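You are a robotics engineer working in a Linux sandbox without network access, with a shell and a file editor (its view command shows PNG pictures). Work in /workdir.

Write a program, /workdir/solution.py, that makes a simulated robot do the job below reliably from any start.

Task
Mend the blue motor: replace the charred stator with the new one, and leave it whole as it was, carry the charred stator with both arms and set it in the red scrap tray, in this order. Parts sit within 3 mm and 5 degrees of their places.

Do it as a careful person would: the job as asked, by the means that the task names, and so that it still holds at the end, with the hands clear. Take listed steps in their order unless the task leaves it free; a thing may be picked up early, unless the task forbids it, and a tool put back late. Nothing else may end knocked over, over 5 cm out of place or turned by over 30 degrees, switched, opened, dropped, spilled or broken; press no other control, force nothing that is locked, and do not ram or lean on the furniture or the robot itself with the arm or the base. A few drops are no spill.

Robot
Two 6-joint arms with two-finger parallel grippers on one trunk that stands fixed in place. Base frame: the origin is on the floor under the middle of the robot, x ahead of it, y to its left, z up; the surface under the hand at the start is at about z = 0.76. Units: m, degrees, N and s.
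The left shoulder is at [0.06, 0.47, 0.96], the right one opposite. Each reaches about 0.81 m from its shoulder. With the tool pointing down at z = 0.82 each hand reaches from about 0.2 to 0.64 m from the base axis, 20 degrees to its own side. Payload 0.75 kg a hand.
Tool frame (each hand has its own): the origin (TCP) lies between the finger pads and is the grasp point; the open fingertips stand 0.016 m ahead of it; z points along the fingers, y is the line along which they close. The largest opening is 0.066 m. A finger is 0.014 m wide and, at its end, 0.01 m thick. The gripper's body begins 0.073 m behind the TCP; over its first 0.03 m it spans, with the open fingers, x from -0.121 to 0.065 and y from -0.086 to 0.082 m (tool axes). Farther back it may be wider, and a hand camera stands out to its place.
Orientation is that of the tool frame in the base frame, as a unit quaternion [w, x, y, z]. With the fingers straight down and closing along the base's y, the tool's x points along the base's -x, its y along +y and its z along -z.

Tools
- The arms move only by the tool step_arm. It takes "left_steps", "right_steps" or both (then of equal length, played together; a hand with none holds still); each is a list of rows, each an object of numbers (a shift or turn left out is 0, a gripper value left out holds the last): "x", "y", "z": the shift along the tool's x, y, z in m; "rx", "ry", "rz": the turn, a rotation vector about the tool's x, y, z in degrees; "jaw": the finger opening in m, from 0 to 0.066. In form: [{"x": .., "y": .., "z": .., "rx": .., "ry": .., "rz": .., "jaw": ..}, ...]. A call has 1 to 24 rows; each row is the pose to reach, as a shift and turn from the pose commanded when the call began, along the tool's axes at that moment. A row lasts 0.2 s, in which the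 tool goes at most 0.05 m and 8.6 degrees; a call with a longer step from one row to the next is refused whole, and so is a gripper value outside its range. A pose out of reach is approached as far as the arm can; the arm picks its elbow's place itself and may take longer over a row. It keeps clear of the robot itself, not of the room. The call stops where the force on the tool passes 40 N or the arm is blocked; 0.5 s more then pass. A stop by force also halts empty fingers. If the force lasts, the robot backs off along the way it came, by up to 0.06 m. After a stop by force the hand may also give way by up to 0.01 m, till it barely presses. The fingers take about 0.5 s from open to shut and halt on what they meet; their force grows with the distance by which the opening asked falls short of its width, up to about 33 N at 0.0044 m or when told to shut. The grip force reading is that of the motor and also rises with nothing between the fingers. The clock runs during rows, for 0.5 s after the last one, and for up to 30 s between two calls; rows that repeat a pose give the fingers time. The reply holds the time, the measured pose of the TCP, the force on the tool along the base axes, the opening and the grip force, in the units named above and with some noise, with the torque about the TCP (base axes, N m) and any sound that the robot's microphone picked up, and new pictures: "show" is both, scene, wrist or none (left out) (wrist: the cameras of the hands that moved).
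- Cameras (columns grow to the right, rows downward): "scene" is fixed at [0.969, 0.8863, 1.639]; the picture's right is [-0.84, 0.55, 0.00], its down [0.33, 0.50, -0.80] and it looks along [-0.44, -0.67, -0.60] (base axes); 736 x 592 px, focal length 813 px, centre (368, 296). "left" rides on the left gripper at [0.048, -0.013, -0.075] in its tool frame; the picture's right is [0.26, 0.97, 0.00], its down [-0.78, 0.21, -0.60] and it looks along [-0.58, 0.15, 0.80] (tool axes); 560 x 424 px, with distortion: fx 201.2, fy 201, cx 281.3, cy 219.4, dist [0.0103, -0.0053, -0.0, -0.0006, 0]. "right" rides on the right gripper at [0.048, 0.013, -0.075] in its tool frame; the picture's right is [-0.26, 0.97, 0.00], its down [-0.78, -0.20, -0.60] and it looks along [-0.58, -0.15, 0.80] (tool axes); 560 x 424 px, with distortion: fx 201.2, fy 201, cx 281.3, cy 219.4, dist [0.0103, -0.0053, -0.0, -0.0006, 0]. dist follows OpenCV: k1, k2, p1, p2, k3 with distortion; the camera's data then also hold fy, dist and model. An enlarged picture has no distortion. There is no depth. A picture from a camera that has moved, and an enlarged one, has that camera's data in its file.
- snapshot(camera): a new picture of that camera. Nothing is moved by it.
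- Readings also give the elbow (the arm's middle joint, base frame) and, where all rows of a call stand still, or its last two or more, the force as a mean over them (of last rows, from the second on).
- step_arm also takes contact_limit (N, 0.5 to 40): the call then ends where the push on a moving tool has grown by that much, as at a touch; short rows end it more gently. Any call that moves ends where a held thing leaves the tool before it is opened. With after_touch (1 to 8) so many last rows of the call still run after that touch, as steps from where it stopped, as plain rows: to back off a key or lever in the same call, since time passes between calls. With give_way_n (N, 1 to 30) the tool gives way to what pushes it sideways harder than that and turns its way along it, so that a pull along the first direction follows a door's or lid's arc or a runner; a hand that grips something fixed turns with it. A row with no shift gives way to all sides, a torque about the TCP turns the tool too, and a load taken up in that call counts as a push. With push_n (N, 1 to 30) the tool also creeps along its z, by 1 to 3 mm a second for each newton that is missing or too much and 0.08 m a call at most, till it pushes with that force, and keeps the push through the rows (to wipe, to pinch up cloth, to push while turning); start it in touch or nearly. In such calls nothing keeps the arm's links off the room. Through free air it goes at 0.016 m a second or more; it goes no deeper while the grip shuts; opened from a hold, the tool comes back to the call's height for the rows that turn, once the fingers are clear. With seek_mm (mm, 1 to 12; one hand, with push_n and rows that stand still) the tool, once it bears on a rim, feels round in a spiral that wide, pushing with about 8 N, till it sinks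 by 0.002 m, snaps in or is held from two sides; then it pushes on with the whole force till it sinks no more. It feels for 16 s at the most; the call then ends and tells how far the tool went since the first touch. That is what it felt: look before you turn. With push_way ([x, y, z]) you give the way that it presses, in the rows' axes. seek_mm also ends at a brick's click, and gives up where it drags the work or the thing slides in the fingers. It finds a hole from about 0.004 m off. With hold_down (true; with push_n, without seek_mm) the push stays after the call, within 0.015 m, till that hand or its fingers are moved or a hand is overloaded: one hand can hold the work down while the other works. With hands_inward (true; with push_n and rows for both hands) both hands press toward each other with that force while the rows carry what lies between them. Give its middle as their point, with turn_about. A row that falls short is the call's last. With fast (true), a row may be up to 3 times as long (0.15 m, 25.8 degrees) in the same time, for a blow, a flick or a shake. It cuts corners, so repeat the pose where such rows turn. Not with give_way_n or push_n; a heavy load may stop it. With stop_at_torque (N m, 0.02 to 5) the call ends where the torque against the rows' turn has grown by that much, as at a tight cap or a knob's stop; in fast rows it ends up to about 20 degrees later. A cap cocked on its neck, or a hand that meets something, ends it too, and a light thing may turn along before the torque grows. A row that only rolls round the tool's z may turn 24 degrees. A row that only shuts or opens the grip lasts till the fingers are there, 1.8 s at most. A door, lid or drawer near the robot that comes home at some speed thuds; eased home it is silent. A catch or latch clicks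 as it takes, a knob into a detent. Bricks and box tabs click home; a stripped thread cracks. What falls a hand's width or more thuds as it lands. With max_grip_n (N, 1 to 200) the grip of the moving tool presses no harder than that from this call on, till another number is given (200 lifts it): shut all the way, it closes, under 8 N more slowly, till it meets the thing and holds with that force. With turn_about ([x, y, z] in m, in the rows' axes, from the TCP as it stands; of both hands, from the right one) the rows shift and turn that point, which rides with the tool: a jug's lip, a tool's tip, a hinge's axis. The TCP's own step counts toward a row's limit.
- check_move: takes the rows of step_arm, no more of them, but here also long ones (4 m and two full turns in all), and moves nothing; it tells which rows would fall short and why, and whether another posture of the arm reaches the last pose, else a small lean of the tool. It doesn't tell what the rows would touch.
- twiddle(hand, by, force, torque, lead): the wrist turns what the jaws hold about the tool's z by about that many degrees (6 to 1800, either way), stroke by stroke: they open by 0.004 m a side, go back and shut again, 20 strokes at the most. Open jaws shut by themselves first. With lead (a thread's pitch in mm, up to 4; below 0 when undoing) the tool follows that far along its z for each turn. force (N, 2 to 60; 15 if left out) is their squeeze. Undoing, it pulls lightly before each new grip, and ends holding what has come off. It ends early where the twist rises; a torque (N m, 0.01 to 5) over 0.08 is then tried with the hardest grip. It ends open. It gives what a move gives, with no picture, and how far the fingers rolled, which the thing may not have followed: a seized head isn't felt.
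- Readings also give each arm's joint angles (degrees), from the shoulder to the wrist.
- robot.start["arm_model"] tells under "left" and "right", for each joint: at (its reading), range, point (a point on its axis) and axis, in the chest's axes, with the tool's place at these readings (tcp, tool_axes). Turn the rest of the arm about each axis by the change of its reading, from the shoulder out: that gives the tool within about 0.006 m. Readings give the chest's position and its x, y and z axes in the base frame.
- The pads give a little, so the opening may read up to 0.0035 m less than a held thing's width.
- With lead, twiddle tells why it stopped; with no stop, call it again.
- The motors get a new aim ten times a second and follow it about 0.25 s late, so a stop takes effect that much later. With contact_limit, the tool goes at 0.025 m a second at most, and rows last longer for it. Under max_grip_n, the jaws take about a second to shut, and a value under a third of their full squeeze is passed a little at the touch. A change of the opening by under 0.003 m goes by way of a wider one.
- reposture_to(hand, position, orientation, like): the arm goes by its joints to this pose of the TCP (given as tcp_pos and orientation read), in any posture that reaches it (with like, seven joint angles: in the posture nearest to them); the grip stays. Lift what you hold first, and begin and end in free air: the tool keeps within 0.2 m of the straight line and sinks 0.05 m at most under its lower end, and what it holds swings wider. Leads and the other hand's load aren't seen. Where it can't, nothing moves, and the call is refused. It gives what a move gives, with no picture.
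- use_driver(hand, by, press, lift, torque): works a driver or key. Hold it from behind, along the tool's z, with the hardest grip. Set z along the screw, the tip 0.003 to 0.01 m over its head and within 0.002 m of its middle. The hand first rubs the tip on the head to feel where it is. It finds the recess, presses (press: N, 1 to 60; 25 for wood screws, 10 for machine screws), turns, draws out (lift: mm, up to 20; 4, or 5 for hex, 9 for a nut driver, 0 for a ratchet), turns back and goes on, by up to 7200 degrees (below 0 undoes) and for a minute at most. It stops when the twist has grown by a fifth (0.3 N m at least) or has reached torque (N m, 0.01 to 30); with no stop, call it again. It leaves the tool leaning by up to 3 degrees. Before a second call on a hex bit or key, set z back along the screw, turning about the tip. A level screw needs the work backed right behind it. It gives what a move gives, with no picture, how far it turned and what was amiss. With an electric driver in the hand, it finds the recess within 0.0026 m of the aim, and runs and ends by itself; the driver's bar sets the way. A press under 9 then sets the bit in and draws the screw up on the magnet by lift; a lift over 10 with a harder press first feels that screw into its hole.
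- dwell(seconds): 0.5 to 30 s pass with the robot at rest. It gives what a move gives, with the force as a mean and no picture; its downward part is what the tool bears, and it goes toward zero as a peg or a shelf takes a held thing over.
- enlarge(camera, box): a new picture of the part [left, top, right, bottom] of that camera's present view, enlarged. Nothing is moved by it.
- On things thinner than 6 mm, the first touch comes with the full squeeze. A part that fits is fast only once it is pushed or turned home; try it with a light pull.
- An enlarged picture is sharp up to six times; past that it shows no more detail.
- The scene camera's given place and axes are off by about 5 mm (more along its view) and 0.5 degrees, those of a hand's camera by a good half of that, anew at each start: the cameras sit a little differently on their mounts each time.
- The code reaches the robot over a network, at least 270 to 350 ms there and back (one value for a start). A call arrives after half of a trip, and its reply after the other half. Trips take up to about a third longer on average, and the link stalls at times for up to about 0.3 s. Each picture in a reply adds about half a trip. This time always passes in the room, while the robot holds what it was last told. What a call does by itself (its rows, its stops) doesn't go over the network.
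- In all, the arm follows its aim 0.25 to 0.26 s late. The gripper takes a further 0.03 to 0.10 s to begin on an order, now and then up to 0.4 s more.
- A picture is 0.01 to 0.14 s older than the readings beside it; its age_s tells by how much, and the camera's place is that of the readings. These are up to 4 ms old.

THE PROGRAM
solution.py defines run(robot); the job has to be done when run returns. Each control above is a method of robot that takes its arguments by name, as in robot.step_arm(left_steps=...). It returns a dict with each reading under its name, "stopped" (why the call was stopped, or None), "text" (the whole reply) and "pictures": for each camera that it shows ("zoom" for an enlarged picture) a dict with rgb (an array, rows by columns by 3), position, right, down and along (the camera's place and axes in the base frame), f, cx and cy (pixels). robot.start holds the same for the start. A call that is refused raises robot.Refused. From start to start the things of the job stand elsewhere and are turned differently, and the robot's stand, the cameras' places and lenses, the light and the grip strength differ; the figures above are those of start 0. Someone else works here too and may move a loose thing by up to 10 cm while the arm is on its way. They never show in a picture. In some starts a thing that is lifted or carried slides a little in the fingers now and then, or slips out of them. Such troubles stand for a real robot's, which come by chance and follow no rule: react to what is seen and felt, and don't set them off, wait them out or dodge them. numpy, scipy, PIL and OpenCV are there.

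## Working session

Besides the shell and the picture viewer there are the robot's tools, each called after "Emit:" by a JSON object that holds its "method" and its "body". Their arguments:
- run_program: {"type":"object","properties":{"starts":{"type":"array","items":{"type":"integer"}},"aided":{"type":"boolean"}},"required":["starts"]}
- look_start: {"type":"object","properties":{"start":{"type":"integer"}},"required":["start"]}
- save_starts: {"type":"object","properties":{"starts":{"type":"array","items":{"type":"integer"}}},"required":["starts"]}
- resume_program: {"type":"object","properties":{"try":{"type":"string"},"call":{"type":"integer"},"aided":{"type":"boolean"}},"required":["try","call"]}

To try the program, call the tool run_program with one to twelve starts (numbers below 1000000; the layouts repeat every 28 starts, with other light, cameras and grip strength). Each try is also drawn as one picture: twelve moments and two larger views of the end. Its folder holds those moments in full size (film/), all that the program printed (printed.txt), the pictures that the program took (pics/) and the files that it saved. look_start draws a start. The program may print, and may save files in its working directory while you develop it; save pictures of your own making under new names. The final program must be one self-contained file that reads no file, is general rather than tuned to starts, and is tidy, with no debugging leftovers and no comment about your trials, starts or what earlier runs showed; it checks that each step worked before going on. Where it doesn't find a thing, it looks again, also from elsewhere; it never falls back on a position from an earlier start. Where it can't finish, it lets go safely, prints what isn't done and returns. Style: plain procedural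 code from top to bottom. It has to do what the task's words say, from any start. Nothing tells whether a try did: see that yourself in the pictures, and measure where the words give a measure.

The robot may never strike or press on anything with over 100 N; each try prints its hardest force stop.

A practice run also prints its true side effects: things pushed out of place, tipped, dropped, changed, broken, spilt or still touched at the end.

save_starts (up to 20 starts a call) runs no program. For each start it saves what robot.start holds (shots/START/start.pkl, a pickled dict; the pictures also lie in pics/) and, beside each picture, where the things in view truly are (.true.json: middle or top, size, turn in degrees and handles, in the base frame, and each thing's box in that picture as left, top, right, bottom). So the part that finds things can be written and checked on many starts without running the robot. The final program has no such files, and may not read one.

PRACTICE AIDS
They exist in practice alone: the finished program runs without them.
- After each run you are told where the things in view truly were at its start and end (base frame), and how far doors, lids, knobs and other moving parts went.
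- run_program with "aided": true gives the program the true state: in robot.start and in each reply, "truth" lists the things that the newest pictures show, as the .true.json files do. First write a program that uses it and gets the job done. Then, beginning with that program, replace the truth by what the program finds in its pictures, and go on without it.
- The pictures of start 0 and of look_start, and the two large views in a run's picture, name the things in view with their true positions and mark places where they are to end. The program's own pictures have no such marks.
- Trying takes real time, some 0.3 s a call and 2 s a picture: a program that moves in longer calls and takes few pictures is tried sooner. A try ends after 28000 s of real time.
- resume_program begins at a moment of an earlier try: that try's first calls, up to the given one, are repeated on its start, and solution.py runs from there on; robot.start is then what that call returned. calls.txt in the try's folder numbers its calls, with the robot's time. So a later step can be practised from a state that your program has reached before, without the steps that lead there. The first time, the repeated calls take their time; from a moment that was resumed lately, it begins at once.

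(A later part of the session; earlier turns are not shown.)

```bash
cd /workdir; cut -c1-170 runs/025_*/log.txt | grep -v '^\[\|^mount\|   V '
```

```text
     T red  [0.581 0.195 0.76 ] y-82 t0 | new  [ 0.571 -0.003  0.781] y-91 t0 | top  [ 0.558 -0.193  0.796] y-92 t0
tray l t=13.7 p=[0.5834 0.2938 0.7916] a=[  0   0 -26] F=[-1  1  6] o=0.0031 lag=[-2  4 -4] w=69
slide l t=18.4 p=[0.582  0.3539 0.7917] a=[  0   0 -20] F=[10 -6  9] o=0.003 lag=[ 0 19 -4] w=65
slide l t=20.1 p=[0.5835 0.3726 0.7919] a=[  0   0 -17] F=[-6 -2  6] o=0.003 lag=[ 0 15 -4] w=65
slide l t=21.3 p=[0.5836 0.3725 0.7919] a=[  0   0 -17] F=[-7  1  5] o=0.003 lag=[-1 12 -4] w=65
     T red  [0.586 0.274 0.76 ] y-78 t1
== rest call 11 t=22.4
{'left': (0.087, 54)}
at shaft l t=39.9 p=[ 0.5575 -0.0132  0.865 ] a=[-53   4   3] F=[ 7 -7 -2] o=0.0401 lag=[1 2 9] w=7
slide l t=44.1 p=[ 0.5753 -0.0239  0.8715] a=[-53   4   2] F=[-13  10   2] o=0.0144 lag=[13 10  3] w=12
slide l t=46.0 p=[ 0.5817 -0.0238  0.8717] a=[-54   4   2] F=[-14   9   2] o=0.0144 lag=[18 18  3] w=12
slide l t=47.5 p=[ 0.5824 -0.023   0.8719] a=[-54   4   2] F=[-8  1  1] o=0.0144 lag=[23 24  3] w=13
     T new  [ 0.59  -0.007  0.781] y-89 t0 | rest [ 0.59  -0.007  0.76 ] y-91 t0
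== motor call 30 t=57.6
10
over hub r t=70.8 p=[ 0.5559 -0.1877  0.8512] a=[-10   0   1] F=[-9 -5  1] o=0.0564 lag=[2 0 0] w=58
down r t=72.1 p=[ 0.5585 -0.186   0.8496] a=[-10   0   1] F=[ 1 -1  4] o=0.0564 lag=[-1 -1 -4] w=58
down r t=73.4 p=[ 0.5573 -0.1866  0.8445] a=[-10   0   1] F=[2 1 5] o=0.0564 lag=[-2 -1 -5] w=57
down r t=74.7 p=[ 0.5576 -0.1865  0.8442] a=[-11   0   1] F=[ 1  0 13] o=0.0564 lag=[ -3  -2 -11] w=56
hub r t=76.6 p=[ 0.558  -0.1861  0.8452] a=[-11   0   1] F=[-1 -1 11] o=0.0437 lag=[ -3  -2 -12] w=55
slide r t=83.5 p=[ 0.5076 -0.155   0.8457] a=[-12   2  11] F=[14  0 10] o=0.0437 lag=[-31  25 -12] w=51
slide r t=86.3 p=[ 0.473  -0.122   0.8454] a=[-11   2  10] F=[-1 -8  7] o=0.0437 lag=[-24  19 -12] w=52
slide r t=88.0 p=[ 0.4716 -0.1203  0.8453] a=[-11   2  10] F=[ 3 -4 12] o=0.0437 lag=[-16  11 -12] w=52
     T top  [ 0.473 -0.129  0.796] y-90 t0 | bott [ 0.473 -0.129  0.76 ] y-90 t0
== pop call 47 t=88.0
pull r t=89.5 p=[ 0.4714 -0.1203  0.8454] a=[-11   2  10] F=[ 2 -4  7] o=0.0437 lag=[-15  11  -6] w=52
     T top  [ 0.473 -0.129  0.796] y-90 t0 | bott [ 0.473 -0.129  0.76 ] y-90 t0
pull r t=91.0 p=[ 0.4708 -0.1205  0.8455] a=[-10   2  10] F=[4 0 1] o=0.0437 lag=[-15  11   0] w=52
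     T top  [ 0.472 -0.129  0.796] y-90 t0 | bott [ 0.473 -0.129  0.76 ] y-90 t0
pull r t=92.6 p=[ 0.467  -0.1212  0.8454] a=[-9  2 10] F=[ 2 -4 -4] o=0.0437 lag=[-10  12   6] w=54
     T top  [ 0.469 -0.13   0.796] y-90 t0 | bott [ 0.469 -0.13   0.76 ] y-90 t0
pull r t=94.1 p=[ 0.4636 -0.1211  0.8455] a=[-8  2 10] F=[ -4  -7 -10] o=0.0437 lag=[-4 12 12] w=54
     T top  [ 0.465 -0.129  0.796] y-89 t0 | bott [ 0.465 -0.129  0.759] y-89 t0
pull r t=95.6 p=[ 0.4652 -0.1182  0.8504] a=[-8  2  9] F=[-7 -8 -6] o=0.0437 lag=[ 0 10 13] w=56
     T top  [ 0.466 -0.127  0.798] y-88 t1 | bott [ 0.465 -0.128  0.76 ] y-88 t0
pull r t=97.1 p=[ 0.4673 -0.1147  0.8579] a=[-8  2  8] F=[-4 -5 -6] o=0.0437 lag=[ 3  5 11] w=58
     T top  [ 0.468 -0.123  0.805] y-87 t1 | bott [ 0.465 -0.128  0.76 ] y-88 t0
lift r t=98.9 p=[ 0.4703 -0.1165  0.8669] a=[-10   2  10] F=[ 9  8 -6] o=0.0437 lag=[ 4  1 20] w=57
     T top  [ 0.471 -0.124  0.816] y-89 t0 | bott [ 0.465 -0.128  0.76 ] y-88 t0 | char [ 0.469 -0.126  0.76 ] y-89 t4
lift r t=101.8 p=[ 0.4709 -0.1194  0.9114] a=[-10   2  10] F=[ 1  1 -7] o=0.0437 lag=[ 5  0 24] w=63
     T top  [ 0.472 -0.127  0.86 ] y-90 t1 | bott [ 0.465 -0.128  0.76 ] y-88 t0 | char [ 0.468 -0.128  0.762] y-89 t2
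lift r t=105.6 p=[ 0.4752 -0.1197  0.981 ] a=[-11   2  10] F=[ 2  2 -6] o=0.0437 lag=[ 1  0 23] w=73
     T top  [ 0.476 -0.127  0.927] y-89 t2 | bott [ 0.465 -0.128  0.76 ] y-88 t0 | char [ 0.465 -0.128  0.765] y-89 t0
over r t=110.8 p=[ 0.5383 -0.357   0.9889] a=[-11  -5 -17] F=[10  2 -3] o=0.0437 lag=[-1  1 14] w=67
low r t=115.2 p=[ 0.5365 -0.3521  0.8414] a=[-12  -3 -16] F=[1 0 0] o=0.0437 lag=[-1 -2 -2] w=41
     T top  [ 0.537 -0.355  0.782] y-90 t4
set r t=116.7 p=[ 0.5367 -0.3521  0.833 ] a=[-12  -3 -16] F=[ 1  1 -1] o=0.0437 lag=[-1 -2 -1] w=40
     T top  [ 0.538 -0.355  0.774] y-90 t4
set r t=118.2 p=[ 0.5365 -0.3524  0.8248] a=[-12  -3 -16] F=[1 0 0] o=0.0437 lag=[-1 -1 -1] w=39
     T top  [ 0.537 -0.355  0.766] y-90 t4
set r t=119.7 p=[ 0.5356 -0.3527  0.8174] a=[-12  -3 -16] F=[1 0 1] o=0.0437 lag=[ 0 -1 -2] w=37
     T top  [ 0.536 -0.356  0.759] y-90 t4
set r t=121.2 p=[ 0.536  -0.3525  0.8102] a=[-12  -3 -16] F=[-2  0  2] o=0.0437 lag=[ 0 -1 -2] w=36
     T top  [ 0.536 -0.356  0.76 ] y-90 t0
set r t=122.7 p=[ 0.5393 -0.3517  0.8095] a=[-13  -3 -16] F=[-5 -2 16] o=0.0437 lag=[ -3  -2 -10] w=35
     T top  [ 0.539 -0.355  0.76 ] y-90 t0
     T top  [ 0.538 -0.351  0.76 ] y-91 t0 | bott [ 0.465 -0.128  0.76 ] y-88 t0 | char [ 0.465 -0.128  0.765] y-89 t0
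== carry1 call 64 t=124.0
   REACH 130.8 ["left hand out of reach, approached as far as the arm can: row 12 (row 12: the arm can't take that pose from this posture; short by 0.009 m and 2.0 degree
   REACH 132.0 ["left hand out of reach, approached as far as the arm can: row 1 (row 1: the arm can't take that pose from this posture; short by 0.017 m and 2.0 degrees)
   REACH 135.7 ["left hand out of reach, approached as far as the arm can: row 1 (row 1: the arm can't take that pose from this posture; short by 0.01 m and 1.0 degrees)"
   REACH 138.6 ["left hand out of reach, approached as far as the arm can: row 1 (row 1: the arm can't take that pose from this posture; short by 0.009 m and 1.0 degrees)
   REACH 139.8 ["left hand out of reach, approached as far as the arm can: row 1 (row 1: the arm can't take that pose from this posture; short by 0.009 m and 1.0 degrees)
   REACH 140.9 ["left hand out of reach, approached as far as the arm can: row 1 (row 1: the arm can't take that pose from this posture; short by 0.008 m and 1.0 degrees)
   REACH 142.1 ["left hand out of reach, approached as far as the arm can: row 1 (row 1: the arm can't take that pose from this posture; short by 0.008 m and 1.0 degrees)
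at shaft r t=142.1 p=[ 0.4377 -0.1968  0.9808] a=[-40  -2  -5] F=[1 0 4] o=0.0397 lag=[  34  447 -489] w=21
at shaft l t=142.1 p=[0.4128 0.0178 1.0088] a=[-58   2   2] F=[-3  5  2] o=0.0401 lag=[0 0 0] w=1
== gripped call 77 t=143.4
  glide l t=145.6 p=[0.4116 0.0139 1.0152] a=[-57   2   3] F=[ 1  0 -5] o=0.0 lag=[ 1  4 16] w=4
  glide r t=145.6 p=[ 0.4435 -0.1894  0.9937] a=[-39  -2  -5] F=[-5 -5 -2] o=0.0001 lag=[  29  440 -480] w=25
     T char [ 0.465 -0.128  0.765] y-89 t0 | bott [ 0.465 -0.128  0.76 ] y-88 t0
  glide l t=147.7 p=[0.4103 0.0136 1.0361] a=[-58   3   2] F=[ 2 -1 -4] o=0.0 lag=[ 1  3 17] w=6
  glide r t=147.7 p=[ 0.4481 -0.1823  1.0124] a=[-40  -2  -5] F=[-5 -4 -2] o=0.0001 lag=[  22  431 -477] w=29
     T char [ 0.465 -0.128  0.765] y-89 t0 | bott [ 0.465 -0.128  0.76 ] y-88 t0
  glide l t=149.7 p=[0.4109 0.0115 1.0587] a=[-58   3   3] F=[ 3 -2 -4] o=0.0 lag=[-2  1 16] w=10
  glide r t=149.7 p=[ 0.4513 -0.1762  1.0323] a=[-40  -2  -5] F=[-4 -3 -2] o=0.0001 lag=[  16  422 -475] w=32
     T char [ 0.465 -0.128  0.765] y-89 t0 | bott [ 0.465 -0.128  0.76 ] y-88 t0
  glide l t=151.3 p=[0.4048 0.005  1.0641] a=[-58   2   3] F=[ 2  0 -5] o=0.0 lag=[ 0  3 16] w=10
  glide r t=151.3 p=[ 0.4497 -0.1758  1.0322] a=[-39  -2  -4] F=[ 1  1 -4] o=0.0001 lag=[  14  416 -469] w=33
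     T char [ 0.465 -0.128  0.765] y-89 t0 | bott [ 0.465 -0.128  0.76 ] y-88 t0
True
  glide l t=156.4 p=[0.4058 0.0626 1.0726] a=[-59   3   2] F=[ 5 -7  0] o=0.0 lag=[-1  5  8] w=9
  glide r t=156.4 p=[ 0.4651 -0.1266  1.0149] a=[-44  -2  -4] F=[-3 -4  0] o=0.0001 lag=[  -1  427 -451] w=26
     T char [ 0.465 -0.128  0.765] y-89 t0 | bott [ 0.465 -0.128  0.76 ] y-88 t0
  glide l t=161.6 p=[0.4044 0.1221 1.0806] a=[-59   3   3] F=[ 6 -6  0] o=0.0 lag=[-1  5  5] w=9
  glide r t=161.6 p=[ 0.4805 -0.075   0.9912] a=[-45  -2  -4] F=[-6 -5  0] o=0.0001 lag=[ -18  435 -423] w=22
     T char [ 0.465 -0.128  0.765] y-89 t0 | bott [ 0.465 -0.128  0.76 ] y-88 t0
  glide l t=166.8 p=[0.3963 0.1819 1.0909] a=[-58   3   2] F=[ 6 -6  0] o=0.0 lag=[-2  5  5] w=11
  glide r t=166.8 p=[ 0.4902 -0.0155  0.9739] a=[-49  -1  -4] F=[-6 -7 -1] o=0.0001 lag=[ -36  435 -395] w=19
     T char [ 0.465 -0.128  0.765] y-89 t0 | bott [ 0.465 -0.128  0.76 ] y-88 t0
  glide l t=170.0 p=[0.3832 0.2084 1.1026] a=[-58   3   3] F=[ 5 -5  0] o=0.0 lag=[-2  4  3] w=15
  glide r t=170.0 p=[0.4876 0.0139 0.9708] a=[-50  -1  -3] F=[-5 -8  2] o=0.0001 lag=[ -47  431 -382] w=20
     T char [ 0.465 -0.128  0.765] y-89 t0 | bott [ 0.465 -0.128  0.76 ] y-88 t0
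  glide l t=171.6 p=[0.3774 0.2084 1.1067] a=[-57   3   3] F=[ 1  0 -4] o=0.0 lag=[-1  1  9] w=17
  glide r t=171.6 p=[0.4868 0.0167 0.9762] a=[-50  -1  -3] F=[-4 -4 -2] o=0.0001 lag=[ -51  425 -378] w=21
     T char [ 0.465 -0.128  0.765] y-89 t0 | bott [ 0.465 -0.128  0.76 ] y-88 t0
  glide l t=173.2 p=[0.3751 0.2034 1.1136] a=[-58   3   3] F=[ 1 -1 -2] o=0.0 lag=[-1  1 10] w=17
  glide r t=173.2 p=[0.4864 0.0182 0.9811] a=[-49  -1  -4] F=[-2 -3 -4] o=0.0001 lag=[ -53  419 -375] w=22
     T char [ 0.465 -0.128  0.765] y-89 t0 | bott [ 0.465 -0.128  0.76 ] y-88 t0
  glide l t=175.9 p=[0.3733 0.2023 1.1011] a=[-59   3   2] F=[-1  0  4] o=0.0 lag=[ 1  1 -3] w=12
  glide r t=175.9 p=[0.4774 0.0112 0.9566] a=[-50  -1  -4] F=[ 8  9 -2] o=0.0001 lag=[ -44  425 -376] w=16
     T char [ 0.465 -0.128  0.765] y-89 t0 | bott [ 0.465 -0.128  0.76 ] y-88 t0
  glide l t=178.7 p=[0.3766 0.202  1.077 ] a=[-58   3   2] F=[1 0 3] o=0.0 lag=[ 1  2 -4] w=9
  glide r t=178.7 p=[ 0.4734 -0.      0.9375] a=[-51  -1  -4] F=[ 5  7 -2] o=0.0001 lag=[ -36  437 -381] w=10
     T char [ 0.465 -0.128  0.765] y-89 t0 | bott [ 0.465 -0.128  0.76 ] y-88 t0
  glide l t=181.0 p=[0.3813 0.2073 1.0609] a=[-58   3   2] F=[0 1 2] o=0.0 lag=[ 0  2 -2] w=7
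  glide r t=181.0 p=[ 0.4726 -0.0027  0.9323] a=[-51  -1  -4] F=[2 4 0] o=0.0001 lag=[ -32  445 -391] w=9
     T char [ 0.465 -0.128  0.765] y-89 t0 | bott [ 0.465 -0.128  0.76 ] y-88 t0
  glide l t=182.7 p=[0.3841 0.2109 1.0536] a=[-58   3   3] F=[0 0 3] o=0.0 lag=[-1  3 -2] w=4
  glide r t=182.7 p=[ 0.4719 -0.0032  0.9264] a=[-51  -1  -4] F=[-3 -3  2] o=0.0001 lag=[ -29  449 -392] w=8
     T char [ 0.465 -0.128  0.765] y-89 t0 | bott [ 0.465 -0.128  0.76 ] y-88 t0
  glide l t=184.2 p=[0.386  0.2135 1.0465] a=[-58   3   2] F=[-1  1  4] o=0.0 lag=[-1  3 -2] w=3
  glide r t=184.2 p=[ 0.4721 -0.0036  0.9202] a=[-50  -1  -3] F=[-1 -2  3] o=0.0001 lag=[ -28  453 -393] w=9
     T char [ 0.465 -0.128  0.765] y-89 t0 | bott [ 0.465 -0.128  0.76 ] y-88 t0
  glide l t=185.7 p=[0.3869 0.2174 1.0403] a=[-58   3   3] F=[0 0 3] o=0.0 lag=[-1  2 -2] w=2
  glide r t=185.7 p=[ 0.4722 -0.0038  0.915 ] a=[-50  -1  -3] F=[0 1 3] o=0.0001 lag=[ -27  456 -394] w=7
     T char [ 0.465 -0.128  0.765] y-89 t0 | bott [ 0.465 -0.128  0.76 ] y-88 t0
  glide l t=187.3 p=[0.3876 0.2178 1.0333] a=[-58   3   2] F=[0 0 3] o=0.0 lag=[-1  2 -2] w=-0
  glide r t=187.3 p=[ 0.4721 -0.0054  0.9083] a=[-50  -1  -4] F=[0 1 2] o=0.0001 lag=[ -26  458 -395] w=7
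     T char [ 0.465 -0.128  0.765] y-89 t0 | bott [ 0.465 -0.128  0.76 ] y-88 t0
  glide l t=188.9 p=[0.3857 0.2169 1.0268] a=[-58   3   2] F=[1 0 3] o=0.0 lag=[ 1  5 -3] w=-2
  glide r t=188.9 p=[ 0.4705 -0.0075  0.9016] a=[-50  -1  -4] F=[0 2 4] o=0.0001 lag=[ -24  462 -395] w=6
     T char [ 0.465 -0.128  0.765] y-89 t0 | bott [ 0.465 -0.128  0.76 ] y-88 t0
  glide l t=190.8 p=[0.3885 0.2206 1.0191] a=[-58   3   3] F=[-1  1  0] o=0.0 lag=[ 0  3 -2] w=-3
  glide r t=190.8 p=[ 0.4701 -0.0088  0.8941] a=[-50  -1  -4] F=[1 2 3] o=0.0001 lag=[ -23  466 -394] w=4
     T char [ 0.465 -0.128  0.765] y-89 t0 | bott [ 0.465 -0.128  0.76 ] y-88 t0
  glide l t=192.3 p=[0.3898 0.2219 1.013 ] a=[-58   3   3] F=[1 0 4] o=0.0 lag=[-1  4 -3] w=-5
  glide r t=192.3 p=[ 0.4697 -0.0098  0.8874] a=[-50  -1  -4] F=[-1  1  3] o=0.0001 lag=[ -21  468 -395] w=2
     T char [ 0.465 -0.128  0.765] y-89 t0 | bott [ 0.465 -0.128  0.76 ] y-88 t0
  glide l t=193.9 p=[0.3895 0.2236 1.0067] a=[-58   3   2] F=[0 0 4] o=0.0 lag=[ 0  4 -4] w=-6
  glide r t=193.9 p=[ 0.4681 -0.0089  0.8865] a=[-51  -1  -5] F=[0 0 6] o=0.0001 lag=[ -20  469 -401] w=2
     T char [ 0.465 -0.128  0.765] y-89 t0 | bott [ 0.465 -0.128  0.76 ] y-88 t0
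  glide l t=195.5 p=[0.3911 0.2233 0.9991] a=[-58   3   2] F=[1 0 4] o=0.0 lag=[-1  5 -3] w=-8
  glide r t=195.5 p=[ 0.4675 -0.0084  0.8866] a=[-51  -1  -6] F=[-2  3  9] o=0.0001 lag=[ -18  469 -408] w=2
     T char [ 0.465 -0.128  0.765] y-89 t0 | bott [ 0.465 -0.128  0.76 ] y-88 t0
  glide l t=197.0 p=[0.3921 0.2236 0.9916] a=[-58   3   3] F=[1 0 3] o=0.0 lag=[-1  5 -3] w=-10
  glide r t=197.0 p=[ 0.4672 -0.0074  0.8867] a=[-51  -2  -6] F=[-3  3 12] o=0.0001 lag=[ -17  469 -415] w=1
     T char [ 0.465 -0.128  0.764] y-89 t0 | bott [ 0.465 -0.128  0.76 ] y-88 t0
  glide l t=198.4 p=[0.393  0.2256 0.9856] a=[-58   2   3] F=[1 0 3] o=0.0 lag=[-2  3 -4] w=-11
  glide r t=198.4 p=[ 0.4654 -0.0077  0.8863] a=[-51  -1  -6] F=[-1  3 15] o=0.0001 lag=[ -15  469 -422] w=1
     T char [ 0.465 -0.128  0.764] y-89 t0 | bott [ 0.465 -0.128  0.76 ] y-88 t0
   REACH 199.7 ["right hand out of reach, approached as far as the arm can: row 1 (row 1: the arm can't take that pose from this posture; short by 0.005 m and 0.0 degrees
     T char [ 0.462 -0.13   0.764] y-86 t0 | bott [ 0.462 -0.13   0.76 ] y-86 t0
== carry2 call 105 t=204.2
   REACH 208.6 ["right hand out of reach, approached as far as the arm can: row 4 (row 4: the arm can't take that pose from this posture; short by 0.007 m and 2.0 degrees
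   REACH 209.9 ["right hand out of reach, approached as far as the arm can: row 1 (row 1: the arm can't take that pose from this posture; short by 0.01 m and 1.0 degrees)
   REACH 215.5 ["left hand out of reach, approached as far as the arm can: row 13 (row 13: the arm can't take that pose from this posture; short by 0.007 m and 0.0 degree
   REACH 220.3 ['left hand out of reach, approached as far as the arm can: row 7 (row 7: joint 6 at its end (1 is at the shoulder); short by 0.005 m and 1.0 degrees)']
   STOP 222.1 stopped in row 3 (right hand): the arm was blocked (hand on the other arm); the commanded pose is now the measured one
at shaft l t=225.3 p=[ 0.5841 -0.0095  0.9215] a=[-59   3   2] F=[4 0 6] o=0.0396 lag=[-20 -17 -11] w=6
at shaft r t=225.3 p=[0.5834 0.0008 0.8967] a=[-78  -3  -1] F=[ 0 -6  8] o=0.0397 lag=[-18   9 -42] w=-28
== gripped call 118 t=226.6
  glide l t=228.7 p=[ 0.5771 -0.014   0.9208] a=[-56   4   1] F=[-7 10 -4] o=0.0146 lag=[-10 -15  11] w=10
  glide r t=228.7 p=[0.5782 0.0046 0.8964] a=[-76  -3  -1] F=[-1 -4  7] o=0.0142 lag=[-10   2 -20] w=-26
     T new  [ 0.592 -0.006  0.779] y-90 t1 | bott [ 0.463 -0.13   0.76 ] y-86 t0
  glide l t=230.8 p=[ 0.5756 -0.0157  0.9219] a=[-56   4   1] F=[-10  13 -12] o=0.0146 lag=[ -4 -16  32] w=11
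  glide r t=230.8 p=[0.577  0.0028 0.8973] a=[-76  -2  -1] F=[ 6  2 -1] o=0.0142 lag=[-4  1  1] w=-25
     T new  [ 0.592 -0.007  0.78 ] y-90 t1 | bott [ 0.463 -0.13   0.76 ] y-86 t0
  glide l t=232.9 p=[ 0.5803 -0.0206  0.9374] a=[-58   3   2] F=[ -7  10 -12] o=0.0146 lag=[ -3 -13  39] w=11
  glide r t=232.9 p=[ 0.5833 -0.0026  0.9125] a=[-77  -3  -3] F=[ 6  4 -3] o=0.0142 lag=[-5  5  8] w=-25
     T new  [ 0.599 -0.013  0.794] y-90 t2 | bott [ 0.463 -0.13   0.76 ] y-86 t0
  glide l t=235.0 p=[ 0.586  -0.0234  0.9579] a=[-59   3   2] F=[ -9  12 -14] o=0.0146 lag=[ -3 -12  40] w=14
  glide r t=235.0 p=[ 0.5889 -0.0054  0.9331] a=[-78  -3  -2] F=[ 0 -3 -2] o=0.0142 lag=[-4  6  9] w=-24
     T new  [ 0.605 -0.016  0.815] y-90 t2 | bott [ 0.463 -0.13   0.76 ] y-86 t0
  glide l t=240.1 p=[ 0.5428 -0.0655  0.9545] a=[-58   3   0] F=[ 10 -10 -12] o=0.0146 lag=[-6 -9 46] w=14
  glide r t=240.1 p=[ 0.5446 -0.0466  0.9297] a=[-77  -3   2] F=[ 7  4 -6] o=0.0142 lag=[-6  8 14] w=-32
     T new  [ 0.558 -0.056  0.81 ] y-92 t3 | bott [ 0.463 -0.13   0.76 ] y-86 t0
  glide l t=245.3 p=[ 0.4966 -0.104   0.9541] a=[-59   3   1] F=[ 12 -13 -11] o=0.0145 lag=[-7 -7 51] w=13
  glide r t=245.3 p=[ 0.4992 -0.0853  0.9297] a=[-77  -2   2] F=[ 10   6 -12] o=0.0142 lag=[-8 10 20] w=-41
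     T new  [ 0.514 -0.094  0.81 ] y-93 t2 | bott [ 0.444 -0.149  0.753] y-72 t3
  glide l t=250.2 p=[ 0.4498 -0.1377  0.9565] a=[-59   3   1] F=[  7 -12 -12] o=0.0145 lag=[-5 -6 53] w=13
  glide r t=250.2 p=[ 0.4537 -0.1196  0.9322] a=[-78  -2   0] F=[  5   4 -14] o=0.0142 lag=[-8 11 22] w=-48
     T new  [ 0.468 -0.129  0.815] y-92 t1 | bott [ 0.412 -0.186  0.72 ] y-34 t14
     T new  [ 0.468 -0.129  0.816] y-92 t1 | bott [ 0.411 -0.186  0.719] y-34 t15 | char [ 0.402 -0.191  0.744] y-33 t10 | rest [ 0.595 -0.011  0.76 ] y-91 t0
== end call 128 t=250.2
```

```bash
cd /workdir; ls dev runs | head -80; cat dev/mk.sh; cat dev/p0_head.py dev/p1_vision.py dev/p2_camera.py
```

```text
dev:
dbg.py
e1.py
e10.py
e2.py
e3.py
e4.py
e5.py
e6.py
e7.py
e8.py
e9.py
edge.py
f1.py
f2.py
g1.py
io_.py
m1.png
m2.png
mk.sh
mont.py
p0_head.py
p1_vision.py
p2_camera.py
p3_motion.py
p5_hands.py
res.py
t1.py
t2.py
tab.py
vt.py
x1.py
x2.py
x3.py
x4.py
x5.py
x6.py
x7.py
x8.py
x9.py
xlib.py

runs:
003_start9
004_start9
005_start10
006_start7
007_start10
008_start10
009_start10
010_start10
011_start11
011_start16
011_start22
011_start27
011_start7
011_start8
012_start7
013_start7
014_start7
015_start7
016_start7
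017_start7
018_start0
019_start7
020_start7
021_start8
022_start8
023_start7
024_start0
024_start1
024_start10
024_start13
024_start14
024_start19
024_start2
024_start23
024_start4
024_start5
024_start6
#!/bin/bash
cd /workdir/dev; cat p[0-9]_*.py dbg.py "$@" > ../solution.py; python3 -m py_compile ../solution.py
"""Mend the blue fan motor and take the charred stator to the scrap tray with both arms."""
import cv2
import numpy as np
from scipy.spatial.transform import Rotation

UP = np.array([0.0, 0.0, 1.0])
BENCH = 0.76


# ---------------------------------------------------------------- geometry
# A pose is a pair (point, rotation matrix). A part's origin is the middle of its foot.

def unit(v):
    return v / (np.linalg.norm(v, axis=-1, keepdims=True) + 1e-12)


def spin(vector):
    return Rotation.from_rotvec(vector).as_matrix()


def about_z(degrees):
    return spin(UP * np.radians(degrees))


def swing(a, b):
    """The smallest rotation that takes the direction a to the direction b."""
    axis = np.cross(a, b)
    return spin(unit(axis) * np.arctan2(np.linalg.norm(axis), a @ b))


def compose(a, b):
    return a[0] + a[1] @ b[0], a[1] @ b[1]


def inverse(a):
    return -a[1].T @ a[0], a[1].T


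def angle_between(a, b):
    return np.degrees(np.arccos(np.clip(unit(a) @ unit(b), -1, 1)))


def wrap(degrees, period=360):
    return (degrees + period / 2) % period - period / 2


def heading(v):
    return np.degrees(np.arctan2(v[1], v[0]))


def flat(v):
    return np.array([v[0], v[1], 0.0])


def project(cam, points):
    d = points - cam["position"]
    depth = np.maximum(d @ cam["along"], 1e-3)
    x, y = d @ cam["right"] / depth, d @ cam["down"] / depth
    if "dist" in cam:
        k1, k2, p1, p2, _ = cam["dist"]
        r2 = np.minimum(x * x + y * y, 4.0)
        gain = 1 + k1 * r2 + k2 * r2 * r2
        x, y = (x * gain + 2 * p1 * x * y + p2 * (r2 + 2 * x * x),
                y * gain + p1 * (r2 + 2 * y * y) + 2 * p2 * x * y)
    return np.stack([cam["cx"] + cam["f"] * x, cam["cy"] + cam.get("fy", cam["f"]) * y], -1)


def sample(image, uv):
    """Bilinear values of an image at pixel places of any shape; zero outside it."""
    points = uv.reshape(-1, 2).astype(np.float32)
    count = len(points)
    padded = np.zeros((-(-max(count, 1) // 1024) * 1024, 2), np.float32)
    padded[:count] = points
    values = cv2.remap(image, padded.reshape(-1, 1024, 2), None, cv2.INTER_LINEAR)
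    return values.reshape((-1,) + image.shape[2:])[:count].reshape(uv.shape[:-1] + image.shape[2:])


# ---------------------------------------------------------------- the parts' shapes
# circles: (radius, height, weight); walls: (radius, bottom, top, weight);
# solid: cones (bottom, top, lower radius, upper radius) that hide what lies behind;
# paint: rings (radius, height, colour, weight) that show that colour (or, weighted below zero, don't).

COVER = dict(
    circles=[(0.0975, 0.005, 1), (0.098, 0.0005, 0.5), (0.0855, 0.0125, 0.7), (0.086, 0.005, 0.5),
             (0.049, 0.027, 1), (0.0215, 0.0435, 2), (0.022, 0.0325, 1), (0.010, 0.044, 3)],
    walls=[(0.022, 0.033, 0.043, 1)],
    solid=[(0, 0.005, 0.098, 0.098), (0.005, 0.0125, 0.086, 0.086), (0.0125, 0.027, 0.086, 0.049),
           (0.027, 0.0325, 0.049, 0.022), (0.0325, 0.044, 0.022, 0.022)],
    paint=[(0.092, 0.005, "blue", 1), (0.075, 0.017, "blue", 1), (0.058, 0.024, "blue", 1),
           (0.036, 0.030, "blue", 1), (0.112, 0.005, "blue", -1)])
SHAFT_IN_COVER = dict(circles=[(0.007, 0.1135, 3)], walls=[(0.0075, 0.046, 0.112, 1.5)],
                      solid=[(0.044, 0.114, 0.0075, 0.0075)], paint=[])
MOTOR = {key: COVER[key] + SHAFT_IN_COVER[key] for key in COVER}
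HOUSING = dict(
    circles=[(0.097, 0.036, 1), (0.098, 0.0325, 0.5), (0.0815, 0.0435, 1), (0.070, 0.045, 1)],
    walls=[],
    solid=[(0, 0.022, 0.03, 0.086), (0.022, 0.032, 0.086, 0.086), (0.032, 0.036, 0.098, 0.098),
           (0.036, 0.045, 0.082, 0.082)],
    paint=[(0.075, 0.045, "pink", 3), (0.090, 0.036, "pink", -1), (0.062, 0.045, "pink", -1)])
STATOR = dict(
    circles=[(0.0675, 0.037, 1), (0.0675, 0.019, 0.7), (0.049, 0.042, 0.5), (0.016, 0.068, 2),
             (0.016, 0.058, 1), (0.007, 0.1445, 3)],
    walls=[(0.0075, 0.072, 0.143, 2), (0.016, 0.059, 0.067, 1), (0.0675, 0.02, 0.036, 1)],
    solid=[(0, 0.019, 0.016, 0.016), (0.019, 0.037, 0.0675, 0.0675), (0.037, 0.042, 0.064, 0.061),
           (0.058, 0.068, 0.016, 0.016), (0.042, 0.145, 0.0075, 0.0075)],
    paint=[(0.057, 0.042, "copper", 1), (0.041, 0.041, "copper", 2), (0.026, 0.038, "copper", -1),
           (0.08, 0.037, "copper", -1)])


def circle(radius, height, count):
    a = np.linspace(0, 2 * np.pi, count, endpoint=False)
    return (np.stack([radius * np.cos(a), radius * np.sin(a), np.full(count, height)], 1),
            np.stack([-np.sin(a), np.cos(a), np.zeros(count)], 1))


def hidden_by(shape, pose, points, eye):
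    """Which of the points a part hides from the eye."""
    points, eye = (points - pose[0]) @ pose[1], (eye - pose[0]) @ pose[1]
    way = eye - points
    length = np.linalg.norm(way, axis=1, keepdims=True)
    steps = np.minimum(np.arange(0.002, 0.24, 0.002)[None], length)
    ray = points[:, None] + steps[..., None] * (way / length)[:, None]
    r, z = np.hypot(ray[..., 0], ray[..., 1]), ray[..., 2]
    inside = np.zeros(r.shape, bool)
    for z0, z1, r0, r1 in shape["solid"]:
        inside |= (z > z0) & (z < z1 - 0.0007) & (r < r0 + (r1 - r0) * (z - z0) / (z1 - z0) - 0.0007)
    for half_x, half_y, z0, z1 in shape.get("blocks", []):
        inside |= ((abs(ray[..., 0]) < half_x - 0.001) & (abs(ray[..., 1]) < half_y - 0.001)
                   & (z > z0) & (z < z1 - 0.001))
    return inside.any(1)


def visible(view, shape, pose, local, others):
    world = pose[0] + local @ pose[1].T
    eye = view["position"]
    seen = (sample(view["clear"], project(view, world)) > 0.99) & ((world - eye) @ view["along"] > 0.015)
    for other_shape, other_pose in [(shape, pose)] + list(others):
        seen &= ~hidden_by(other_shape, other_pose, world, eye)
    return seen


def outline(view, shape, pose, others=()):
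    """Points, tangents and weights of the part's edges that this view shows."""
    eye = (view["position"] - pose[0]) @ pose[1]
    pieces = []
    for radius, height, weight in shape["circles"]:
        pieces.append(circle(radius, height, int(14 + radius * 750)) + (weight,))
    lines = list(shape.get("lines", []))
    for radius, z0, z1, weight in shape["walls"]:
        distance = np.hypot(eye[0], eye[1])
        if distance > radius * 1.5:
            for side in (-1, 1):
                a = np.arctan2(eye[1], eye[0]) + side * np.arccos(radius / distance)
                x, y = radius * np.cos(a), radius * np.sin(a)
                lines.append(((x, y, z0), (x, y, z1), weight))
    for a, b, weight in lines:
        a, b = np.array(a), np.array(b)
        count = int(3 + np.linalg.norm(b - a) / shape.get("pitch", 0.005))
        pieces.append((np.linspace(a, b, count), np.tile(unit(b - a), (count, 1)), weight))
    points, tangents = (np.concatenate([piece[k] for piece in pieces]) for k in (0, 1))
    weights = np.concatenate([np.full(len(piece[0]), float(piece[2])) for piece in pieces])
    seen = visible(view, shape, pose, points, others)
    return points[seen], tangents[seen], weights[seen]


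def paint_points(view, shape, pose, others=()):
    """Points of the part that this view shows, with each one's colour index and weight."""
    rings = [(circle(radius, height, 36)[0], colour, weight) for radius, height, colour, weight in shape["paint"]]
    rings += shape.get("patches", [(np.zeros((0, 3)), "red", 0)])
    points = np.concatenate([ring[0] for ring in rings])
    colours = np.concatenate([np.full(len(ring[0]), ring[1]) for ring in rings])
    weights = np.concatenate([np.full(len(ring[0]), float(ring[2])) for ring in rings])
    seen = visible(view, shape, pose, points + UP * 0.002, others)
    return points[seen], colours[seen], weights[seen]


# ---------------------------------------------------------------- pictures
# Colours: (hue in degrees, hue spread, least and greatest saturation).

COLOURS = dict(blue=(213, 16, 0.25, 1.0), pink=(352, 20, 0.14, 0.58), copper=(20, 12, 0.42, 1.0),
               red=(4, 11, 0.50, 1.0), wood=(33, 9, 0.42, 1.0))


def prepare(picture):
    """A picture with the maps that the fitting needs."""
    view = dict(picture)
    rgb = picture["rgb"].astype(np.float32) / 255
    view["tone"] = cv2.GaussianBlur(np.sqrt(rgb + 0.01), (0, 0), 0.7)
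    dx, dy = cv2.Sobel(view["tone"], -1, 1, 0) / 8, cv2.Sobel(view["tone"], -1, 0, 1) / 8
    xx, yy, xy = (dx * dx).sum(2), (dy * dy).sum(2), (dx * dy).sum(2)
    strength = cv2.GaussianBlur(xx + yy, (0, 0), 1.5) + 0.012 ** 2
    view["edges"] = np.dstack([xx - yy, 2 * xy]) / strength[..., None]
    smooth = cv2.GaussianBlur(rgb, (0, 0), 1.0)
    hue, saturation, value = cv2.split(cv2.cvtColor(smooth, cv2.COLOR_RGB2HSV))
    for colour, (middle, spread, low, high) in COLOURS.items():
        view[colour] = (np.clip(2 - abs(wrap(hue - middle)) / spread * 1.3, 0, 1)
                        * np.clip((saturation - low) / 0.1 + 0.5, 0, 1)
                        * np.clip((high - saturation) / 0.1 + 0.5 + (high == 1), 0, 1)
                        * np.clip(value / 0.1 - 0.5, 0, 1))
    view["clear"] = np.zeros(rgb.shape[:2], np.float32)
    view["clear"][2:-2, 2:-2] = 1
    return view


def blurred(view, name, blur):
    if (name, blur) not in view:
        view[name, blur] = cv2.GaussianBlur(view[name], (0, 0), blur)
    return view[name, blur]


def nudge(pose, steps):
    """Poses shifted by steps[..., :3] and turned by steps[..., 3:] about the part's middle."""
    turn = spin(steps[..., 3:]) @ pose[1]
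    return pose[0] + (pose[1][:, 2] - turn[..., 2]) * 0.04 + steps[..., :3], turn


def placed(poses, local):
    return poses[0][..., None, :] + local @ np.swapaxes(poses[1], -1, -2)


def pixel_slopes(view, pose, steps, points):
    """Where points of a nudged part lie in the picture, and how they move with each further step."""
    uv = project(view, placed(nudge(pose, steps + np.eye(7, 6, -1) * 1e-5), points))
    return uv[0], (uv[1:] - uv[0]) / 1e-5


def edge_normals(view, pose, points, tangents):
    along = project(view, placed(pose, points + tangents * 1e-4)) - project(view, placed(pose, points))
    return unit(along)[:, ::-1] * [1, -1]


def doubt(view, pose, shift, rise, lean, aim):
    """Covariance of a part's pose: its own shift, rise (m) and lean, and the camera's aim (degrees)."""
    arm = np.cross(pose[0] + UP * 0.04 - view["position"], np.eye(3))
    camera = np.vstack([arm, np.eye(3)]) * np.radians(aim)
    own = np.array([shift, shift, rise, np.radians(lean), np.radians(lean), 0]) + 1e-5
    return camera @ camera.T + np.diag(own ** 2)


def search(view, shape, pose, cover, others=()):
    """The nudge of a guessed pose that suits the picture best, by an annealed random search."""
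    random = np.random.default_rng(0)
    prior, parents, reach, rounds = np.linalg.inv(cover), np.zeros((1, 6)), None, 0
    while reach is None or reach > 0.8:
        if rounds % 3 == 0:
            centre = parents[0]
            points, tangents, weights = outline(view, shape, nudge(pose, centre), others)
            spots, colours, tints = paint_points(view, shape, nudge(pose, centre), others)
            if len(points) < 12:
                break
            uv, slopes = pixel_slopes(view, pose, centre, np.vstack([points, spots]))
            n, count = edge_normals(view, nudge(pose, centre), points, tangents), len(points)
            facing = np.stack([n[:, 0] ** 2 - n[:, 1] ** 2, 2 * n[:, 0] * n[:, 1]], 1) * weights[:, None]
            across = (slopes[:, :count] * n).sum(-1)
            metric = across * weights @ across.T / weights.sum()
            reach = reach or 2 * np.sqrt(np.trace(metric @ cover)) + 1
        spread = np.linalg.cholesky(np.linalg.inv(prior * (1 + 0.3 * rounds) + metric / reach ** 2))
        size = 1500 if rounds < 3 else 500
        steps = parents[random.integers(len(parents), size=size)] + random.standard_normal((size, 6)) @ spread.T
        steps[:len(parents)] = parents
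        moved = (uv.ravel() + (steps - centre) @ slopes.reshape(6, -1)).reshape(size, -1, 2)
        blur = int(np.clip(2 ** np.round(np.log2(reach * 0.35)), 1, 8))
        score = (sample(blurred(view, "edges", blur), moved[:, :count]).reshape(size, -1) @ facing.ravel()
                 * blur ** 0.7 / max(weights.sum(), 30))
        for colour in set(colours):
            pick = np.flatnonzero(colours == colour)
            score += (sample(blurred(view, colour, blur), moved[:, count + pick]) @ tints[pick]
                      / max(tints[tints > 0].sum(), 20))
        score -= 0.004 * (steps @ prior * steps).sum(1)
        parents = steps[np.argsort(-score)[:16]]
        reach, rounds = reach * 0.72, rounds + 1
    return parents[0]


def edge_offsets(view, uv, normals, reach):
    """How far along its normal each point's edge lies, in pixels, and how clear it is."""
    t = np.arange(-reach - 1.0, reach + 1.01, 0.5)
    line = uv[:, None] + t[None, :, None] * normals[:, None]
    side = normals[:, None, ::-1] * [1, -1]
    tone = sum(sample(view["tone"], line + k * side) for k in (-1.5, 0, 1.5)) / 3
    slope = np.linalg.norm(tone[:, 2:] - tone[:, :-2], axis=-1)
    before, at, after = slope[:, :-2], slope[:, 1:-1], slope[:, 2:]
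    t = t[2:-2]
    merit = np.where((at >= before) & (at > after), np.sqrt(at) * np.exp(-(t / reach) ** 2), 0)
    rows, k = np.arange(len(uv)), merit.argmax(1)
    before, at, after = before[rows, k], at[rows, k], after[rows, k]
    offset = t[k] + 0.25 * np.clip((after - before) / (2 * at - before - after + 1e-9), -1, 1)
    return offset, np.where(merit[rows, k] > 0, np.clip(at / 0.02 - 0.3, 0, 1), 0)


def fit(view, shape, guess, cover, others=()):
    """A part's pose in a picture, with the share of its edges and of its paint that bear it out."""
    total, prior, share = search(view, shape, guess, cover, others), np.linalg.inv(cover), 0.0
    pose = nudge(guess, total)
    scale = np.clip(view["f"] / np.linalg.norm(pose[0] + UP * 0.04 - view["position"]) / 1800, 1, 2)
    points, tangents, weights = outline(view, shape, pose, others)
    if len(points) < 12:
        return pose, 0.0, 0.0
    for reach in (3, 3, 2, 2):
        uv, slopes = pixel_slopes(view, guess, total, points)
        normals = edge_normals(view, pose, points, tangents)
        offset, clear = edge_offsets(view, uv, normals, np.round(reach * scale))
        across, step = (slopes * normals).sum(-1), np.zeros(6)
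        for _ in range(4):
            miss = (offset - step @ across) / scale
            w = weights * clear / (1 + (miss / (0.3 * reach)) ** 2) / (3 * scale) ** 2
            step = np.linalg.solve(across * w @ across.T + prior, across * w @ offset - prior @ total)
        total = total + step
        pose = nudge(guess, total)
        share = (weights * clear) @ (abs(miss) < 1.0) / max(weights.sum(), 40)
    spots, colours, tints = paint_points(view, shape, pose, others)
    uv = project(view, placed(pose, spots))
    paint = sum(sample(view[colour], uv[colours == colour]) @ tints[colours == colour] for colour in set(colours))
    return pose, float(share), float(paint / max(tints[tints > 0].sum(), 20))
# ---------------------------------------------------------------- the hands' own fingers in their cameras

def finger_edges(opening):
    """The fingers' outer edges as seen from the hand's camera, in the tool frame."""
    lines = []
    for side in (-1, 1):
        def at(x, y, z):
            return (x + 0.0034, side * (opening / 2 + y), z - 0.0006)
        lines += [(at(-0.0051, 0, 0.016), at(0.0051, 0, 0.016), 3),
                  (at(-0.0051, 0, 0.016), at(-0.0152, 0.0027, -0.014), 1),
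                  (at(0.0051, 0.0017, 0.016), at(0.0114, 0.014, -0.014), 1)]
    return dict(circles=[], walls=[], solid=[], lines=lines, paint=[], pitch=0.0015)


def hide_fingers(view, tool, opening):
    """Marks the part of a hand camera's picture that its own fingers fill."""
    for side in (-1, 1):
        corners = np.array([(-0.0065, -0.001, 0.0175), (0.0065, -0.001, 0.0175), (0.0065, 0.003, 0.0175),
                            (0.013, 0.016, -0.014), (0.016, 0.034, -0.032), (0.012, 0.042, -0.046),
                            (-0.036, 0.005, -0.075), (0.012, 0.004, -0.075), (0, 0.04, -0.075)])
        corners[:, 1] = side * (corners[:, 1] + opening / 2)
        corners[:, 0] += 0.0034
        hull = cv2.convexHull(np.clip(project(view, placed(tool, corners)), -3000, 3000).astype(np.int32))
        cv2.fillConvexPoly(view["clear"], hull, 0)
```

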